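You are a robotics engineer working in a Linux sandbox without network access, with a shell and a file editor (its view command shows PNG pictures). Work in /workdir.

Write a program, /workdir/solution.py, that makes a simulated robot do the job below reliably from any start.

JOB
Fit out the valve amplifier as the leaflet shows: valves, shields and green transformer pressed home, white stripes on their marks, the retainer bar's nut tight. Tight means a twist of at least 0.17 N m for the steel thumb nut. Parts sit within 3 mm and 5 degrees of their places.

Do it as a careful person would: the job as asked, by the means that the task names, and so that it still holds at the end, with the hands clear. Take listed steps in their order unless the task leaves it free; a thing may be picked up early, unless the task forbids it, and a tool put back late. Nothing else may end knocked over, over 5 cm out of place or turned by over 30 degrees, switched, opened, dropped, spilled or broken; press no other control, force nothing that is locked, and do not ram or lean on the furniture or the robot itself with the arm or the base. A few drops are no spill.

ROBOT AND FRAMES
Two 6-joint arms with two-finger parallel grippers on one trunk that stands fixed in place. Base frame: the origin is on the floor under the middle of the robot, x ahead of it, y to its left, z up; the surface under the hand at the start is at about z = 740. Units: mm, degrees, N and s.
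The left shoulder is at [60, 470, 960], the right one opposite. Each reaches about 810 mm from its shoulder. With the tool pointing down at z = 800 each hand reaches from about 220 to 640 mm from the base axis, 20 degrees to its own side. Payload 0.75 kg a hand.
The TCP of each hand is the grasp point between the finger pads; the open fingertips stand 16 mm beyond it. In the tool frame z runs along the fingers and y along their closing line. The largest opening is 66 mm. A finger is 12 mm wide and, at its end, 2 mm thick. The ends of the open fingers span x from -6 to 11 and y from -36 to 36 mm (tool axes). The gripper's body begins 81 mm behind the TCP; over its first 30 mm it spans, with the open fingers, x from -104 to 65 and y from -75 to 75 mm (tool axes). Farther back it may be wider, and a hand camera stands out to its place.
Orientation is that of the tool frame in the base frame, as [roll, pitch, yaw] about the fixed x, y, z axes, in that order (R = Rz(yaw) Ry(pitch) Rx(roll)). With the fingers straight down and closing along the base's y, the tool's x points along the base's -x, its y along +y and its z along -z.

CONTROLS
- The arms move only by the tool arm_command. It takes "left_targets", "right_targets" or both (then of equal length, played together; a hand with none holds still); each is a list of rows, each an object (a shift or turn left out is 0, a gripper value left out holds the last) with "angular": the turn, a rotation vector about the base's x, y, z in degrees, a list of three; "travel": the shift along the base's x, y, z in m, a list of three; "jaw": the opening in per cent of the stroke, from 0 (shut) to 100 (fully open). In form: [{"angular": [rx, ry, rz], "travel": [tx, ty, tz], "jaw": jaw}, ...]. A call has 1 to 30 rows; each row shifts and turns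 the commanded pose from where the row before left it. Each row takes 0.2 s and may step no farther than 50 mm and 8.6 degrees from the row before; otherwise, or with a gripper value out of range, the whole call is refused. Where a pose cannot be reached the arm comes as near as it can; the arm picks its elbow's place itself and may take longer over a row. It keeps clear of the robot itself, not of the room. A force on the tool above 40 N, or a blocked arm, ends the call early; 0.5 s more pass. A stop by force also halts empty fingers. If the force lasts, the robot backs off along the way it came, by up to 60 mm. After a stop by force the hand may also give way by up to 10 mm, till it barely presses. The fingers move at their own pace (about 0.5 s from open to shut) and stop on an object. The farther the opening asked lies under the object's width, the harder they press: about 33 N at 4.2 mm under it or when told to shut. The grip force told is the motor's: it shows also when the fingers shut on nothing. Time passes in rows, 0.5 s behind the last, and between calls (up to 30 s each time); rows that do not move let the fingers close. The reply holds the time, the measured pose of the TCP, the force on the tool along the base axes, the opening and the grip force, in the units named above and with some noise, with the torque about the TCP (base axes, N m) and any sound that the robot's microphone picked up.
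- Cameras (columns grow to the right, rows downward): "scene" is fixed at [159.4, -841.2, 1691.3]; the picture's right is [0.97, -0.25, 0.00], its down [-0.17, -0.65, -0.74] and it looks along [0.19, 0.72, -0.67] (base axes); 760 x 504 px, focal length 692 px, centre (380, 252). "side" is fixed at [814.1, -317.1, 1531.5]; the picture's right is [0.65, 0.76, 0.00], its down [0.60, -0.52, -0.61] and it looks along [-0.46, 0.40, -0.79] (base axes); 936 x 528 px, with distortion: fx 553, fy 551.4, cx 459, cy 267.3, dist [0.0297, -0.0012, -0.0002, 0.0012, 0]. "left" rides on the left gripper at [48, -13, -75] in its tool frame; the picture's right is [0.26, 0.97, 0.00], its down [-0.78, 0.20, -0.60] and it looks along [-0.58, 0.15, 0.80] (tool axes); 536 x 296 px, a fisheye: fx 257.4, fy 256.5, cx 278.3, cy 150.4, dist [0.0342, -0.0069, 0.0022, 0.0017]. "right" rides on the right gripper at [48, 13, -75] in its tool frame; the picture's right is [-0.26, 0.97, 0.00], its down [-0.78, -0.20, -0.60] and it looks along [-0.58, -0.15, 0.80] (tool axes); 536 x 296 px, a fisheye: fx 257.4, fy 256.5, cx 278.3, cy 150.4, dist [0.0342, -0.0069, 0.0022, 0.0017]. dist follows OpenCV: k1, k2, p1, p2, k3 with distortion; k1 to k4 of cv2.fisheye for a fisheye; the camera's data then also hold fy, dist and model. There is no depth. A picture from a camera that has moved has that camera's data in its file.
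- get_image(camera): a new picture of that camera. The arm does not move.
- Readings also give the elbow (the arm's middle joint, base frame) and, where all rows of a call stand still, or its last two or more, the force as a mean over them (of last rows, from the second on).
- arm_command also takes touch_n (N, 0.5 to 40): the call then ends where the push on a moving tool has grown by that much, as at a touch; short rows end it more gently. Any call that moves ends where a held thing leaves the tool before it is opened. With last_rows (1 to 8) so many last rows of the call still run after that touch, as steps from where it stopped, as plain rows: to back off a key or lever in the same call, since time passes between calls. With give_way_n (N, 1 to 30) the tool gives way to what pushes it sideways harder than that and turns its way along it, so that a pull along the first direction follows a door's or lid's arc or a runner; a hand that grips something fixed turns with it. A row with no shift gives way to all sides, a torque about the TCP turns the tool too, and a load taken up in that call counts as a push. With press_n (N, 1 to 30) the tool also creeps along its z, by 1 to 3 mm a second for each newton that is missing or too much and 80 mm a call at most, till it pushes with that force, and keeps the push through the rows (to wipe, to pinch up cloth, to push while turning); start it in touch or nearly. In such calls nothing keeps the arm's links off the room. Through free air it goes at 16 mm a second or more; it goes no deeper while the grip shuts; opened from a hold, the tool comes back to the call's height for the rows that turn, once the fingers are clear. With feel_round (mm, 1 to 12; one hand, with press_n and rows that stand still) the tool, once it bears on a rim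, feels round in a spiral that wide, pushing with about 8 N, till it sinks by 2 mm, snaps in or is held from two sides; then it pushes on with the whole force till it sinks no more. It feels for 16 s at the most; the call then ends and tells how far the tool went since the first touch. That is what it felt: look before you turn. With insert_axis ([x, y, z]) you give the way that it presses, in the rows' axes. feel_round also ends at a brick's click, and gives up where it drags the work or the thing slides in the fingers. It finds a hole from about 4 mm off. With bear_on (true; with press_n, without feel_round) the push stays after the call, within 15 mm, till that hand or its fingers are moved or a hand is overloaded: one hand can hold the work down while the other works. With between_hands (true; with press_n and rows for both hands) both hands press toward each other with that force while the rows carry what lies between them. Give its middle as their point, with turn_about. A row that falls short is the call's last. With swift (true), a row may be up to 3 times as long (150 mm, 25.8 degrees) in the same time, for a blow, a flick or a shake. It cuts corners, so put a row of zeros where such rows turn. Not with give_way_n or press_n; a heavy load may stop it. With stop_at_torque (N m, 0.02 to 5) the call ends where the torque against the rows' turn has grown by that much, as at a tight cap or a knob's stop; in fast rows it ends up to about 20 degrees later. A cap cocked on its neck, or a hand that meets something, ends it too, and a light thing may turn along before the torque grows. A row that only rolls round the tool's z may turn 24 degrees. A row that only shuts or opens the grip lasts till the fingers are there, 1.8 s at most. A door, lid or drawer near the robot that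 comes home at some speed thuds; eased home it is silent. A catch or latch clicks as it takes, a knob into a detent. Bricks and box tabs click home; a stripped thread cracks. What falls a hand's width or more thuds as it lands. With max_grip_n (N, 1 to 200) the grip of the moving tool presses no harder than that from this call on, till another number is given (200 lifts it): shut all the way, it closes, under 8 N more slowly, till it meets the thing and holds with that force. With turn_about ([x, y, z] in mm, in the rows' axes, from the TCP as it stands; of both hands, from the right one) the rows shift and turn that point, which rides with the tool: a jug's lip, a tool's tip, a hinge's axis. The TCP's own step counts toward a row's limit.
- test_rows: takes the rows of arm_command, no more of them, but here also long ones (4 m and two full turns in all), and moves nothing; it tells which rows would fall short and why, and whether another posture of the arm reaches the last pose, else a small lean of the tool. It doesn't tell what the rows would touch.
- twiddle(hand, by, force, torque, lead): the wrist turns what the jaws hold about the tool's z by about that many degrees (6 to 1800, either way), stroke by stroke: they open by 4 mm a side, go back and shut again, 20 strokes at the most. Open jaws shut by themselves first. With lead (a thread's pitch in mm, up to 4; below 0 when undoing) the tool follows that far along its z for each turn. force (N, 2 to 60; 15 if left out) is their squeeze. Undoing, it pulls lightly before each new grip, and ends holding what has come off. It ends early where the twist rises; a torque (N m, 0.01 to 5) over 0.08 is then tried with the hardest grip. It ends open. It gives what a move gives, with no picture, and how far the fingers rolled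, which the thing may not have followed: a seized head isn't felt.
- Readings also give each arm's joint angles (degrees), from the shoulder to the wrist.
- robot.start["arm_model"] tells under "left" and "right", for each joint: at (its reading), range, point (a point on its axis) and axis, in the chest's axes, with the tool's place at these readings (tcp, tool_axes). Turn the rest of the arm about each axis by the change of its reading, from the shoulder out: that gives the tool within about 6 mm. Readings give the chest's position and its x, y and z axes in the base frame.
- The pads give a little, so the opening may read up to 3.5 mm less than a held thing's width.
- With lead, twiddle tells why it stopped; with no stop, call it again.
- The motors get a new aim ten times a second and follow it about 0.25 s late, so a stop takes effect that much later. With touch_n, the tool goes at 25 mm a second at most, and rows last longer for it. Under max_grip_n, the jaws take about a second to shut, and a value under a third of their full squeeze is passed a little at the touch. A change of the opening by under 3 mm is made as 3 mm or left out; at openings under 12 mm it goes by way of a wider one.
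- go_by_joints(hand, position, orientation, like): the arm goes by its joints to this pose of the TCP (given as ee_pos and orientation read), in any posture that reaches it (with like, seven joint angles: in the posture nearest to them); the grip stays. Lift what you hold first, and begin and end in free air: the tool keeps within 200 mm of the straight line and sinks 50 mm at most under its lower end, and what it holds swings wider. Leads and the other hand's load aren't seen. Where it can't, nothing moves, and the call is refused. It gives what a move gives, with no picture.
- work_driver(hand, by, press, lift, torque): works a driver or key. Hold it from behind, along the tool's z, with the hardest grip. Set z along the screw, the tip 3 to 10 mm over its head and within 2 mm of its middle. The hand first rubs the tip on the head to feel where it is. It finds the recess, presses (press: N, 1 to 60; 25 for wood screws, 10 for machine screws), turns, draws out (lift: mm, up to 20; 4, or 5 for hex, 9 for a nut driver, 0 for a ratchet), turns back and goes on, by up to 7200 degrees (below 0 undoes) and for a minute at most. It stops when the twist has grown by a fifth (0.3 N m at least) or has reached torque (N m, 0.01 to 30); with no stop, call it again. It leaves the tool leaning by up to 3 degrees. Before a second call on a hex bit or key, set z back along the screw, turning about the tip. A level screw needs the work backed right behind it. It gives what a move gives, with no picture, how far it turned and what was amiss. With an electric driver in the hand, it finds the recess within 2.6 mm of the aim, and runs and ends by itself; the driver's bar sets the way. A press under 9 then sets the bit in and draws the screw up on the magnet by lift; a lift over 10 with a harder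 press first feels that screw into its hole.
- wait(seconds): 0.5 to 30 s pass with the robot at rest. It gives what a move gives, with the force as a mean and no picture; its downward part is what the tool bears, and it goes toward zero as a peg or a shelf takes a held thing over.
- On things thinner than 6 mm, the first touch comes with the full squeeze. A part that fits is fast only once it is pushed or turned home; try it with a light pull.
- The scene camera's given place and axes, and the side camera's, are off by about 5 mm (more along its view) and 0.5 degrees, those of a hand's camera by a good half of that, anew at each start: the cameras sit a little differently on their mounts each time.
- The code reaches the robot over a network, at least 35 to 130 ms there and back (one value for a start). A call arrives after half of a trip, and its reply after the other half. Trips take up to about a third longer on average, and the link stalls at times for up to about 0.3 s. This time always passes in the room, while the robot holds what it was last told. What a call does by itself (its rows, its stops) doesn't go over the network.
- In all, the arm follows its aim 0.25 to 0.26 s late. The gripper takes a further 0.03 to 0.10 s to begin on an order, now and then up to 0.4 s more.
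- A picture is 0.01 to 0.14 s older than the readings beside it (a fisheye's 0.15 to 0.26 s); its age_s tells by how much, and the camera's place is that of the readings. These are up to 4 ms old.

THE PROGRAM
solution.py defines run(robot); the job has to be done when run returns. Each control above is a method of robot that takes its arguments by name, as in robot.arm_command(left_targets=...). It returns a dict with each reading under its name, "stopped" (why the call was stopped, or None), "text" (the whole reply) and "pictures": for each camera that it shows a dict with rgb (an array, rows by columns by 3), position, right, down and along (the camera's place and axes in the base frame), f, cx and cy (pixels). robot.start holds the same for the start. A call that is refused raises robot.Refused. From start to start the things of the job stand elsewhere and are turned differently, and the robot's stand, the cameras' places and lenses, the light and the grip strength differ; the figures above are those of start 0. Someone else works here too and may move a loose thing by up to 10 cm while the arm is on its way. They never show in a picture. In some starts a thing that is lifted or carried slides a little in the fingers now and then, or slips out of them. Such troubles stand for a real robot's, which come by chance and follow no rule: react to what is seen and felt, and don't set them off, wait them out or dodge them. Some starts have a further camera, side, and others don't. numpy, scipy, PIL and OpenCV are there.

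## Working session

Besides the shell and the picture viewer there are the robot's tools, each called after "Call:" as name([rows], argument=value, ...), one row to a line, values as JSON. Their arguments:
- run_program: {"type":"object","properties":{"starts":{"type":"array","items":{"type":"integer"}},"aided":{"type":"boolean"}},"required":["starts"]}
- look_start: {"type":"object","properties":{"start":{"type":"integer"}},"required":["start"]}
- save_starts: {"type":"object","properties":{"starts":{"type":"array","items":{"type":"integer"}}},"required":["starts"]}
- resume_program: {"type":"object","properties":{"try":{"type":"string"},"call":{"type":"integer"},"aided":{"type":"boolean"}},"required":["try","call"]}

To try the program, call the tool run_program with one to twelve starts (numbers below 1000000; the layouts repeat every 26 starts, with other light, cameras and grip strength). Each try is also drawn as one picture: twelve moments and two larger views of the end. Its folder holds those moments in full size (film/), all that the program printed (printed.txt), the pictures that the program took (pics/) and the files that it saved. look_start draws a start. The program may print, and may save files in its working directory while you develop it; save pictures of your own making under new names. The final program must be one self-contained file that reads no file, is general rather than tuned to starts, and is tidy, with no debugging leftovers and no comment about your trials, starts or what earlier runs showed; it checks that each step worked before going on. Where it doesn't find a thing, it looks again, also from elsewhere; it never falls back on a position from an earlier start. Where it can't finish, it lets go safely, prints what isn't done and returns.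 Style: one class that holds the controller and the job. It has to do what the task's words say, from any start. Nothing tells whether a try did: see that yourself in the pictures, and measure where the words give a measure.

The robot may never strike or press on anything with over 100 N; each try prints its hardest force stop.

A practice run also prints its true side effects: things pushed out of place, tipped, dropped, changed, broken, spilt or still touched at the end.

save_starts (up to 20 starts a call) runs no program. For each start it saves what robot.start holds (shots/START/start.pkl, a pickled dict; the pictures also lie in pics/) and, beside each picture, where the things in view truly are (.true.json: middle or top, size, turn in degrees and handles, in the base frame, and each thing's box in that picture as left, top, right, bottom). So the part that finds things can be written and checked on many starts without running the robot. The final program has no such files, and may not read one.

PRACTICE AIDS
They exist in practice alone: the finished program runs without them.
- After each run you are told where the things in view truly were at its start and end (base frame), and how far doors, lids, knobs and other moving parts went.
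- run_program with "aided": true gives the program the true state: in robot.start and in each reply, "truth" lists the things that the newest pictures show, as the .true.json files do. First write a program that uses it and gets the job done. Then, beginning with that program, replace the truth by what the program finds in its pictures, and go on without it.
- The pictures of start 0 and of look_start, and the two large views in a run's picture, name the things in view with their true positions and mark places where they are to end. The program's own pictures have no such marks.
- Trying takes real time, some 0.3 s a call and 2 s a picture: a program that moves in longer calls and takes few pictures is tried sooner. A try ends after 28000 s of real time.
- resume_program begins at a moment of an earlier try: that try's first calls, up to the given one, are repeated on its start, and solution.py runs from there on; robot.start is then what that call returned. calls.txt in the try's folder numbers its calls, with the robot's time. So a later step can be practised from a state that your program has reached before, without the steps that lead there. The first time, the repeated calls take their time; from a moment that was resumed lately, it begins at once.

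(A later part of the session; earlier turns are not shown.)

```bash
cd /workdir/runs; grep -v "^dump\|settle\|regrip\|swivel" 047_start27/printed.txt | cut -c1-210 | head -230
```

```text
  #67 read_stripe(0) doubt inf dir -5.8 true (75.0, 0)
  #67 read_stripe(0) doubt inf dir 3.3 true (-130.0, 0)
  #67 read_stripe(0) doubt 3.9 dir 144.8 true (145.0, 0)
  #67 take_stock(0) green[621.,-58.,735.]0.84 large[547.,-107.,751.]0.72 large[472.,-107.,751.]0.66 shield[303.,205.,739.]1.06 shield[310.,42.,739.]0.76 shield[304.,128.,740.]0.71 small[380.,-151.,741.]0.78 sma
  #67 next_move(0) ==== small (-78.0, -41.0): small at [380.,-151.,741.] left merit 9.7 lean 40 head -52 h 35 aside None t 82
  #70 confirm(0) v0 score 1.25 moved [1.4,-1.2,-0.5] z 740.0 tilt [-0.,0.]
  #76 confirm(0) v1 score 1.31 moved [-1.3,1.6,2.] z 742.0 tilt [0.,0.]
  #83 inspect(1) v2 share 0.61/0.69 change [0.,-0.,0.,-0.2,0.] gap 19.1
  #85 inspect(1) v3 share 0.71/0.74 change [0.,0.3,0.5,0.1,0.] gap 19.1
  #85 sight_again(0) fit 0.74 share 0.98 n 46 off [0.8,-1.7,-3.4] [-2.1,0.2,-0.8] | true-est (tool x,y,z) [-1.2,-0.,-2.] tilt 0 est [-2.,-0.2]
  #87 inspect(1) v4 share 0.66/0.50 change [0.,0.,0.5,-0.1,0.] gap 19.1
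  #87 sight_again(0) fit 0.50 share 0.87 n 65 off [0.1,-2.3,-4.2] [-2.4,-0.1,-0.4] | true-est (tool x,y,z) [-0.7,-1.,-1.8] tilt 2 est [-0.3,-0.5]
  #96 aim_over(5) [2.4,-0.8,7.9]
  #101 touch_down(5) [-0.4,-0.4,0.3]
  #103 touch_down(2) [0.2,-0.7,3.3]
  #105 touch_down(2) [-0.1,-0.4,1.8]
   HEARD 110 ['heard: snap']
  #110 press(5) True [0.1,0.,-1.8] turn -126.6 from -126.1
  #113 advance(46) state vaam:822/76 smva:824
  #113 next_move(0) ==== small (-26.0, -41.0): small at [357.,71.,741.] left merit 10.2 lean 10 head 29 h 35 aside None t 174
  #117 confirm(0) v0 score 0.95 moved [-0.1,0.7,-0.8] z 740.0 tilt [-0.1,-0.]
  #123 confirm(0) v1 score 0.96 moved [-0.5,-0.4,1.3] z 741.3 tilt [-0.2,-0.]
  #126 inspect(1) v2 share 0.68/0.65 change [-0.,0.5,0.,0.2,0.] gap 19.5
  #128 inspect(1) v3 share 0.73/0.73 change [0.1,-0.4,0.8,0.2,0.] gap 19.5
  #128 sight_again(0) fit 0.73 share 0.91 n 93 off [-0.4,-0.5,0.2] [-0.2,-0.1,-0.2] | true-est (tool x,y,z) [-1.2,-0.3,-1.] tilt 1 est [0.4,-0.4]
  #130 inspect(1) v4 share 0.95/0.95 change [0.1,-0.3,0.6,0.1,-0.] gap 19.5
  #130 sight_again(0) fit 0.95 share 0.93 n 141 off [-0.2,-0.5,-0.2] [-0.4,-0.1,-0.2] | true-est (tool x,y,z) [-0.3,-0.,-1.3] tilt 1 est [0.,-0.2]
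  #133 aim_over(2) [-0.2,-0.2,0.]
  #135 touch_down(2) [-0.3,-0.2,3.5]
  #136 seek(1) True [0.5,-0.1,-4.]
  #138 touch_down(2) [0.2,-0.2,2.4]
  #140 touch_down(2) [0.3,-0.4,2.]
   HEARD 145 ['heard: snap']
  #145 press(5) True [-0.2,-0.4,-1.7] turn -173.4 from -173.0
  #148 advance(35) state vaam:822/76 smva:824
  #148 next_move(0) ==== small (26.0, -41.0): large at [472.,-107.,751.] right merit 11.0 lean 15 head -5 h 59 aside [280.,-38.,740.] t 238
  #153 confirm(0) v0 score 0.58 moved [-1.3,-8.9,0.8] z 751.9 tilt [-0.1,0.3]
  #160 confirm(0) v1 score 0.70 moved [-0.7,0.5,-1.3] z 750.7 tilt [0.,0.9]
  #160 read_stripe(0) doubt 2.1 dir 145.8 true (145.0, 0)
  #165 inspect(1) v2 share 0.58/0.58 change [-0.,-1.1,0.2,-1.1,-0.] gap 31.6
  #167 inspect(1) v3 share 0.47/0.47 change [-0.,-0.9,-0.6,-0.8,-0.] gap 31.6
  #173 touch_down(5) [-0.6,1.3,8.2]
  #176 advance(28) state vaam:822/76 smva:824 smva:824
  #176 next_move(0) ==== small (26.0, -41.0): large at [547.,-107.,751.] right merit 11.0 lean 15 head 63 h 59 aside [370.,-8.,740.] t 302
  #179 confirm(0) v0 score 0.83 moved [-3.5,-9.8,1.] z 752.0 tilt [-0.4,0.4]
  #187 confirm(0) v1 score 0.86 moved [-0.2,2.1,-0.1] z 751.9 tilt [-0.7,-0.]
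  #187 read_stripe(0) doubt 1.0 dir -128.7 true (-130.0, 0)
  #194 inspect(1) v2 share 0.64/0.64 change [0.1,-0.1,-0.7,-0.1,-0.] gap 31.2
  #196 inspect(1) v3 share 0.72/0.72 change [0.2,-0.8,0.4,0.4,0.] gap 31.2
  #201 touch_down(4) [0.9,-0.3,11.9]
  #204 advance(28) state vaam:822/76 smva:824
  #204 next_move(0) ==== small (26.0, -41.0): small at [545.,-16.,748.] right merit 2.2 lean 135 head 64 h 24 aside [322.,-148.,750.] t 359
  #207 confirm(0) v0 score 1.12 moved [-5.2,-11.6,2.2] z 750.7 tilt [18.7,54.2]
  #218 confirm(0) v1 score 0.84 moved [-1.8,1.3,-0.6] z 750.1 tilt [21.5,53.1]
  #226 inspect(1) v2 share 0.10/0.50 change [0.,0.3,-0.2,0.,-0.] gap 19.5
  #228 inspect(1) v3 share 0.15/0.55 change [0.,0.2,-0.2,0.1,-0.] gap 19.5 SLIP [7.7,1.,-9.7]
  #232 touch_down(3) [0.9,-1.2,17.1]
  #235 advance(31) state vaam:822/76 smva:824 smva:824
  #235 next_move(0) ==== small (26.0, -41.0): small at [323.,-149.,753.] right merit 9.2 lean 50 head 0 h 30 aside [480.,-88.,740.] t 410
  #238 confirm(0) v0 score 0.61 moved [6.5,-0.,-3.] z 750.4 tilt [55.,-15.9]
  #243 confirm(0) v1 score 0.71 moved [-0.7,-0.9,-0.4] z 750.0 tilt [54.9,-16.6]
  #247 inspect(1) v2 share 0.56/0.67 change [0.,-0.8,-1.4,-0.,0.] gap 19.5
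  #249 inspect(1) v3 share 0.44/0.44 change [0.,0.4,-1.,0.2,0.] gap 19.5
  #252 touch_down(2) [0.7,0.7,17.2]
  #255 advance(20) state vaam:822/76 smva:824
  #255 next_move(0) ==== small (26.0, -41.0): small at [481.,-88.,743.] left merit 9.3 lean 40 head -68 h 43 aside None t 444
  #260 confirm(0) v0 score 0.50 moved [5.2,5.5,-3.] z 740.0 tilt [-0.,-0.]
  #269 confirm(0) v1 score 0.61 moved [-0.3,0.2,0.] z 740.0 tilt [-0.1,-0.]
  #274 inspect(1) v2 share 0.44/0.46 change [0.1,0.6,1.6,-0.5,0.] gap 19.1
  #276 inspect(1) v3 share 0.43/0.43 change [0.,-0.4,0.8,-0.2,-0.] gap 19.1
  #276 sight_again(0) fit 0.43 share 0.92 n 116 off [-0.8,-0.,-0.1] [0.2,-0.1,0.2] | true-est (tool x,y,z) [-1.9,0.,22.8] tilt 1 est [0.5,0.3]
  #278 inspect(1) v4 share 0.56/0.57 change [0.1,-0.6,1.5,0.1,-0.] gap 19.1
  #278 sight_again(0) fit 0.57 share 0.92 n 170 off [-0.6,-0.6,-0.3] [0.1,0.1,0.1] | true-est (tool x,y,z) [-0.5,0.6,22.2] tilt 1 est [0.1,0.9]
  #282 aim_over(2) [0.7,-0.3,3.3]
  #284 touch_down(2) [-4.4,1.,-2.3]
  #285 touch_down(1) [0.6,-0.2,-3.9]
  #286 touch_down(1) [0.6,-0.,-2.2]
  #287 press(1) False [-0.3,1.5,-10.6] turn 0.7 from 0.7
  advance raised: the small valve did not snap in
small valve: the small valve did not snap in
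  #289 inspect(1) v5 share 0.40/0.42 change [0.,0.6,0.2,-0.7,0.] gap 19.1
  #291 inspect(1) v0 share 0.38/0.38 change [0.,0.,-0.,0.,0.] gap 19.1
  #291 sight_again(0) fit 0.38 share 0.93 n 99 off [-0.4,-0.3,-0.1] [0.1,0.,0.2] | true-est (tool x,y,z) [-1.,0.9,22.2] tilt 1 est [0.2,-0.7]
  #293 inspect(1) v1 share 0.41/0.64 change [0.,0.1,0.4,-0.1,0.] gap 19.1 SLIP [-4.8,0.1,-4.5]
  #293 sight_again(0) fit 0.64 share 0.92 n 166 off [-0.4,-0.6,-0.2] [0.,0.2,0.1] | true-est (tool x,y,z) [-0.6,-0.3,16.7] tilt 1 est [2.7,0.1]
  #298 aim_over(4) [1.2,-0.7,5.6]
  #301 touch_down(3) [-2.7,-0.2,-1.5]
  #302 touch_down(1) [-0.8,0.1,-4.5]
  #303 touch_down(1) [0.8,0.1,-0.8]
   HEARD 308 ['heard: snap']
  #308 press(5) True [3.4,0.2,-13.6] turn -0.1 from 0.4
  #311 advance(22) state vaam:822/76 smva:824 smva:824
  #311 next_move(0) ==== green (80.0, -41.0): green at [621.,-58.,735.] right merit 8.8 lean 40 head 47 h 30 aside [280.,-128.,740.] t 524
  #316 confirm(0) v0 score 0.78 moved [-9.3,-7.6,4.6] z 739.9 tilt [-0.1,0.]
  #324 confirm(0) v1 score 0.65 moved [-1.7,0.4,0.3] z 740.2 tilt [0.1,-0.1]
  #324 read_stripe(0) doubt 2.6 dir 70.7 true (75.0, 0)
  #328 inspect(1) v2 share 0.29/0.43 change [0.1,-0.7,1.3,-0.5,-0.] gap 32.0
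  #330 inspect(1) v3 share 0.33/0.45 change [0.,0.6,0.2,1.1,-0.] gap 32.0
  #333 touch_down(2) [1.,1.5,24.8]
  #336 advance(25) state vaam:822/76 smva:824 smva:824 smva:824
  #336 next_move(0) ==== green (80.0, -41.0): green at [281.,-127.,743.] left merit 7.7 lean 20 head -53 h 54 aside None t 566
  #341 confirm(0) v0 score 0.16 moved [0.,0.,0.] z 743.0 tilt [0.,0.]
  advance raised: a green transformer is not where it was
green transformer: a green transformer is not where it was
  #414 confirm(0) v30 score 0.36 moved [0.,0.,0.] z 739.9 tilt [0.,0.]
  #414 confirm(0) v31 score 0.50 moved [0.5,-3.8,2.7] z 739.7 tilt [-0.3,0.1]
  #414 confirm(0) v25 score 1.00 moved [-0.7,-0.1,1.1] z 740.2 tilt [0.2,0.6]
  #414 confirm(0) v31 score 0.65 moved [-0.7,0.3,1.1] z 739.8 tilt [0.4,0.2]
  #414 confirm(0) v31 score 0.86 moved [-0.5,0.2,0.4] z 739.9 tilt [0.4,0.7]
  #414 confirm(0) v26 score 0.91 moved [-0.3,0.1,0.7] z 739.6 tilt [0.1,-0.]
  #414 read_stripe(0) doubt inf dir 167.8 true (156.0, 91)
  #414 read_stripe(0) doubt inf dir -1.9 true (-98.0, 0)
  #414 look_again(72) large[280.,-41.,740.]0.50 shield[302.,205.,740.]1.00 shield[310.,42.,740.]0.65 shield[304.,128.,740.]0.86 nut[357.,260.,740.]0.91 green[286.,-118.,755.]0.61 large[371.,6.,741.]0.68
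  #414 next_move(0) ==== green (80.0, -41.0): green at [286.,-118.,755.] right merit 5.4 lean 130 head -201 h 30 aside [320.,-148.,756.] t 674
  #417 confirm(0) v32 score 1.17 moved [-67.8,28.7,0.5] z 755.7 tilt [52.9,-21.8]
  advance raised: a green transformer lies the other way round
green transformer: a green transformer lies the other way round
  #418 next_move(0) ==== green (80.0, -41.0): green at [218.,-89.,756.] right merit 8.9 lean 45 head -22 h 42 aside [350.,-78.,740.] t 708
  #422 confirm(0) v0 score 1.20 moved [-4.1,-0.5,-1.2] z 754.6 tilt [53.4,-20.7]
  #428 confirm(0) v1 score 1.25 moved [-0.6,0.1,-0.9] z 753.6 tilt [53.5,-20.6]
  #428 read_stripe(0) doubt inf dir -6.7 true (156.0, 91)
  #432 inspect(1) v2 share 0.72/0.72 change [0.2,-0.5,-0.3,-0.6,0.1] gap 31.6
  #435 inspect(1) v3 share 0.55/0.45 change [0.1,1.4,1.1,0.4,-0.] gap 31.6
  #438 touch_down(2) [-1.,2.3,20.6]
  #441 advance(23) state vaam:822/76 smva:824 smva:824 smva:824
  #441 next_move(0) ==== green (80.0, -41.0): green at [349.,-76.,743.] left merit 9.1 lean 15 head -60 h 54 aside None t 749
  #446 confirm(0) v0 score 0.06 moved [0.,0.,0.] z 743.0 tilt [0.,0.]
  advance raised: a green transformer is not where it was
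green transformer: a green transformer is not where it was
  #519 confirm(0) v31 score 0.42 moved [0.,0.,0.] z 739.7 tilt [-0.3,0.1]
  #519 confirm(0) v31 score 0.51 moved [-0.4,-0.4,-0.6] z 739.6 tilt [0.8,0.3]
  #519 confirm(0) v31 score 0.49 moved [-0.3,-0.8,0.5] z 740.3 tilt [0.5,0.3]
  #519 confirm(0) v31 score 0.77 moved [0.2,-0.5,-0.6] z 739.3 tilt [0.3,0.6]
  #519 confirm(0) v26 score 0.90 moved [0.2,-0.7,-0.2] z 739.3 tilt [0.1,-0.1]
  #519 confirm(0) v31 score 0.53 moved [0.5,-0.3,-0.4] z 740.3 tilt [0.2,0.3]
  #519 read_stripe(0) doubt inf dir 105.2 true (-70.0, 90)
  #519 look_again(72) shield[302.,205.,740.]0.51 shield[310.,41.,740.]0.49 shield[304.,127.,739.]0.77 nut[357.,259.,739.]0.90 large[371.,6.,740.]0.53 bar[304.,-137.,754.]0.61 green[338.,1.,756.]0.74
  #519 next_move(0) ==== large (0.0, 41.0): large at [371.,6.,740.] left merit 10.5 lean 15 head 21 h 59 aside None t 856
  #522 confirm(0) v32 score 0.65 moved [-5.2,-5.2,-0.3] z 740.0 tilt [0.3,0.3]
  #530 confirm(0) v33 score 0.52 moved [-0.2,0.6,-0.9] z 739.1 tilt [0.4,0.1]
  #530 read_stripe(0) doubt inf dir -1.9 true (-98.0, 0)
  #534 inspect(1) v34 share 0.26/0.70 change [-0.,-0.7,-0.7,0.1,0.1] gap 31.6 SLIP [-6.7,2.7,-0.4]
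  #536 inspect(1) v35 share 0.59/0.45 change [0.1,0.9,-0.2,-0.1,-0.1] gap 31.6
  #536 sight_again(0) fit 0.45 share 0.94 n 73 off [-1.2,0.1,0.1] [-0.3,0.3,-0.] | true-est (tool x,y,z) [-0.6,-0.5,1.] tilt 1 est [-0.7,0.1]
  #538 inspect(1) v36 share 0.61/0.50 change [0.2,0.3,-0.4,0.1,-0.1] gap 31.6
  #538 sight_again(0) fit 0.50 share 0.89 n 112 off [-1.2,0.,0.1] [-0.2,0.3,-0.] | true-est (tool x,y,z) [0.2,-0.2,0.5] tilt 0 est [0.1,-0.1]
  #543 aim_over(4) [-0.4,-0.1,-0.2]
  #546 touch_down(3) [-1.1,2.1,-3.]
  #549 touch_down(3) [0.7,-0.6,0.9]
  #550 inspect(1) v37 share 0.50/0.60 change [-0.3,0.9,-0.6,-0.7,0.1] gap 31.6
  #550 read_stripe(0) doubt inf dir 53.6 true (-44.0, 1)
  #563 inspect(1) v38 share 0.60/0.41 change [-0.4,0.3,-0.1,0.5,0.1] gap 31.6
  #563 read_stripe(0) doubt inf dir -4.8 true (-102.0, 0)
  #580 inspect(1) v39 share 0.41/0.65 change [-0.1,0.9,-0.4,1.1,0.1] gap 31.2
  #580 read_stripe(0) doubt 2.0 dir -27.2 true (-180.0, 0)
  #582 inspect(1) v40 share 0.65/0.65 change [0.,0.7,-0.9,1.1,-0.1] gap 31.2
  #582 read_stripe(0) doubt 2.0 dir -14.2 true (-167.0, 0)
  #584 touch_down(2) [-1.7,-1.5,0.4]
  #592 press(8) False [-0.4,-2.1,-6.9] turn -0.2 from -0.2
  advance raised: the large valve did not snap in
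large valve: the large valve did not snap in
  #594 inspect(1) v41 share 0.30/0.64 change [0.1,0.5,1.4,1.4,-0.] gap 31.2 SLIP [-7.2,1.5,-4.2]
  #596 inspect(1) v0 share 0.66/0.69 change [-0.4,0.1,0.4,-0.4,0.2] gap 31.2
  #596 sight_again(0) fit 0.69 share 0.89 n 54 off [-0.9,0.7,-1.3] [-0.2,-0.1,-0.1] | true-est (tool x,y,z) [1.7,0.2,-3.3] tilt 3 est [1.2,0.]
  #598 inspect(1) v1 share 0.56/0.62 change [-0.4,0.,-0.3,0.1,0.1] gap 31.2
  #598 sight_again(0) fit 0.62 share 0.89 n 94 off [-1.4,0.3,-0.3] [-0.6,0.2,-0.1] | true-est (tool x,y,z) [1.5,0.1,-1.] tilt 2 est [-0.1,0.3]
  #601 aim_over(2) [1.1,-1.7,5.2]
  #605 touch_down(4) [-0.2,1.,-0.5]
  #608 touch_down(3) [0.7,-0.7,2.2]
  #609 inspect(1) v2 share 0.62/0.50 change [-0.3,-0.,1.,0.1,0.2] gap 31.2
  #609 read_stripe(0) doubt 2.0 dir -74.1 true (134.0, 2)
  #623 inspect(1) v3 share 0.50/0.66 change [0.,1.1,-0.6,0.2,-0.1] gap 31.6
  #623 read_stripe(0) doubt 2.1 dir -14.1 true (-166.0, 0)
  #625 touch_down(2) [-1.1,-0.1,1.2]
   STOPPED 633 stopped in row 3 (left hand): the force on the tool passed its limit at 40 N (the readings
  #633 press(8) False [-0.9,-0.5,-3.5] turn 0.1 from 0.2
  advance raised: the large valve did not snap in
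large valve: the large valve did not snap in
  #635 inspect(1) v4 share 0.34/0.70 change [-0.,0.2,-0.5,0.2,0.] gap 31.6 SLIP [-4.1,1.4,-3.1]
   STOPPED 637 stopped in row 16 (left hand): the force on the tool passed its limit at 40 N (the reading
  advance raised: the left arm was stopped: stopped in row 16 (left hand): the force on the tool passed its limit at 40 N (the readings are from after the stop); the commanded pose is now the measured one
large valve: the left arm was stopped: stopped in row 16 (left hand): the force on the tool passed its limit at 40 N (the readings are from after the stop); the commanded pose is now the measured one
   HEARD 638 ['heard: thud']
  #639 inspect(1) v0 share 0.07/0.71 change [-0.1,-0.5,-0.3,-0.1,0.] gap 31.6 SLIP [-14.9,-0.7,-0.8]
Traceback (most recent call last):
  File "solution.py", line 2325, in run
    F.work()
    ~~~~~~^^
  File "solution.py", line 2018, in work
    self.advance(*step)
    ~~~~~~~~~~~~^^^^^^^
  File "solution.py", line 2223, in g
    n = getattr(self.robot, 'n', 0); st = before(self, *a, **k) if before else None
                                          ~~~~~~^^^^^^^^^^^^^^^
  File "solution.py", line 2279, in pre
    if sum(F.failures.values()) > Log.cap: raise RuntimeError('cap')
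                                           ^^^^^^^^^^^^^^^^^^^^^^^^^
RuntimeError: cap
  #641 inspect(1) v1 share 0.65/0.60 change [0.2,-0.3,-0.3,-0.1,-0.1] gap 31.6
  #643 inspect(1) v2 share 0.70/0.65 change [-0.2,-0.2,-0.8,-0.3,0.] gap 31.6
  #650 touch_down(6) [0.,0.1,11.8]
END {('small', (26.0, -41.0)): 1, ('green', (80.0, -41.0)): 3, ('large', (0.0, 41.0)): 3} left [('green', (80.0, -41.0)), ('large', (0.0, 41.0)), ('large', (74.0, 41.0)), ('shield', (26.0, -41.0)), ('shield', (
```

```bash
cd /workdir/runs; for s in 047*; do echo $s; grep "stripe_miss" $s/printed.txt | cut -c1-80 | tr '\n' ';'; echo; grep "advance raised" $s/printed.txt | cut -c18-110; done
```

```text
047_start27

 the small valve did not snap in
 a green transformer is not where it was
 a green transformer lies the other way round
 a green transformer is not where it was
 the large valve did not snap in
 the large valve did not snap in
 the left arm was stopped: stopped in row 16 (left hand): the force on the tool passed its li
047_start29
  #173 stripe_miss(2) -0.1 fit 0.85 true 0.0;  #229 stripe_miss(2) 0.7 fit 0.88 true 1.0;  #466 stripe_miss(2) -0.1 fit 0.87 true 0.0;
 the fingers met something over a thumb nut
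 neither hand can take the thumb nut to its place
 neither hand can take the thumb nut to its place
 neither hand can take the thumb nut to its place
 neither hand can take the thumb nut to its place
 neither hand can take the thumb nut to its place
 neither hand can take the thumb nut to its place
047_start30
  #343 stripe_miss(2) -6.0 fit 0.90 true -4.0;  #362 stripe_miss(2) -0.7 fit 0.85 true 1.0;  #453 stripe_miss(2) 0.7 fit 0.82 true 0.0;  #511 stripe_miss(2) -1.5 fit 0.76 true -1.0;
047_start31
  #170 stripe_miss(2) -0.7 fit 0.92 true -1.0;  #354 stripe_miss(3) -2.1 fit 0.75 true -3.0;  #415 stripe_miss(2) -0.7 fit 0.80 true -1.0;
 the shield does not go over its socket
047_start35
  #225 stripe_miss(2) -3.7 fit 0.85 true -4.0;  #251 stripe_miss(2) -1.6 fit 0.83 true -2.0;  #366 stripe_miss(2) -1.1 fit 0.85 true 0.0;  #538 stripe_miss(2) 1.3 fit 0.96 true 2.0;
 the green transformer did not go into its socket
 the fingers met something over a green transformer
 the left arm was stopped: stopped in row 10 (left hand): the force on the tool passed its li
 the amplifier is not where it was
047_start36
  #474 stripe_miss(2) -0.9 fit 0.94 true -1.0;
 the large valve did not go into its socket
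 the amplifier is not where it was
 the large valve did not go into its socket
 the right arm was stopped: stopped in row 5 (right hand): the force on the tool passed its l
 the stripe of the large valve could not be brought to its mark
 the stripe of the large valve could not be brought to its mark
 the large valve did not go into its socket
047_start37
  #330 stripe_miss(2) 3.9 fit 0.81 true 2.0;  #352 stripe_miss(2) -0.9 fit 0.85 true -2.0;  #399 stripe_miss(2) 1.7 fit 0.88 true 1.0;  #706 stripe_miss(2) 1.0 fit 0.66 true 1.0;
 the stripe of the large valve could not be brought to its mark
 the large valve did not snap in
 the stripe of the large valve could not be brought to its mark
 the stripe of the large valve could not be brought to its mark
 the left arm was stopped: stopped in row 2 (left hand): the force on the tool passed its lim
047_start38
  #141 stripe_miss(2) 1.7 fit 0.91 true 2.0;  #219 stripe_miss(2) -1.2 fit 0.88 true 0.0;  #433 stripe_miss(2) -4.2 fit 0.80 true -4.0;  #454 stripe_miss(2) -1.9 fit 0.79 true -2.0;
047_start40
  #184 stripe_miss(2) -2.8 fit 0.83 true -2.0;  #207 stripe_miss(2) -0.3 fit 0.89 true 1.0;  #307 stripe_miss(2) -0.0 fit 0.87 true 0.0;  #497 stripe_miss(2) 1.1 fit 0.81 true 1.0;
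 a small valve is not where it was
 the small valve did not go into its socket
 the small valve did not go into its socket
 the small valve did not go into its socket
 a small valve lies the other way round
 the small valve did not snap in
 the small valve did not snap in
```

```bash
cd /workdir; ls; ls src dev; wc -l src/*; ls runs | tail -15
```

```text
dev
pics
runs
shots
solution.py
src
start0
dev:
V.pkl
V2.pkl
ba1.py
ba2.py
ba3.py
ba_amp.py
base.py
build.py
cam.py
cmdfit.py
cmdfit2.py
cmdfit3.py
e1.py
e10.py
e11.py
e12.py
e13.py
e14.py
e15.py
e16.py
e17.py
e18.py
e19.py
e2.py
e3.py
e4.py
e5.py
e6.py
e7.py
e8.py
e9.py
ed.py
feas.py
feas2.py
feas3.py
fr.py
fr2.py
fr3.py
harness.py
lib.py
mont.py
ortho.py
plan_plot.py
plot.py
reach.py
sag.py
st.py
survey.py
survey.txt
sv.py
sweep.py
t1.py
t10.py
t11.py
t12.py
t13.py
t14.py
t15.py
t16.py
t17.py
t18.py
t19.py
t2.py
t20.py
t21.py
t3.py
t4.py
t5.py
t6.py
t7.py
t8.py
t9.py
t_amp.py
tips.py
tips2.py
tq.py
tr.py
tr2.py
tr3.py
tr4.py
v1.png
v2.png
views.py
vw.py
why.py

src:
00_head.py
05_init.py
10_arm.py
20_see.py
30_amp.py
35_parts.py
40_survey.py
50_plan.py
60_grasp.py
70_handle.py
75_fit.py
80_job.py
99_run.py
   145 src/00_head.py
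    10 src/05_init.py
   298 src/10_arm.py
   157 src/20_see.py
   207 src/30_amp.py
   236 src/35_parts.py
   106 src/40_survey.py
    90 src/50_plan.py
   210 src/60_grasp.py
   247 src/70_handle.py
   246 src/75_fit.py
    93 src/80_job.py
     2 src/99_run.py
  2047 total
044_start4
044_start5
044_start7
044_start8
045_start4
046_start4
047_start27
047_start29
047_start30
047_start31
047_start35
047_start36
047_start37
047_start38
047_start40
```

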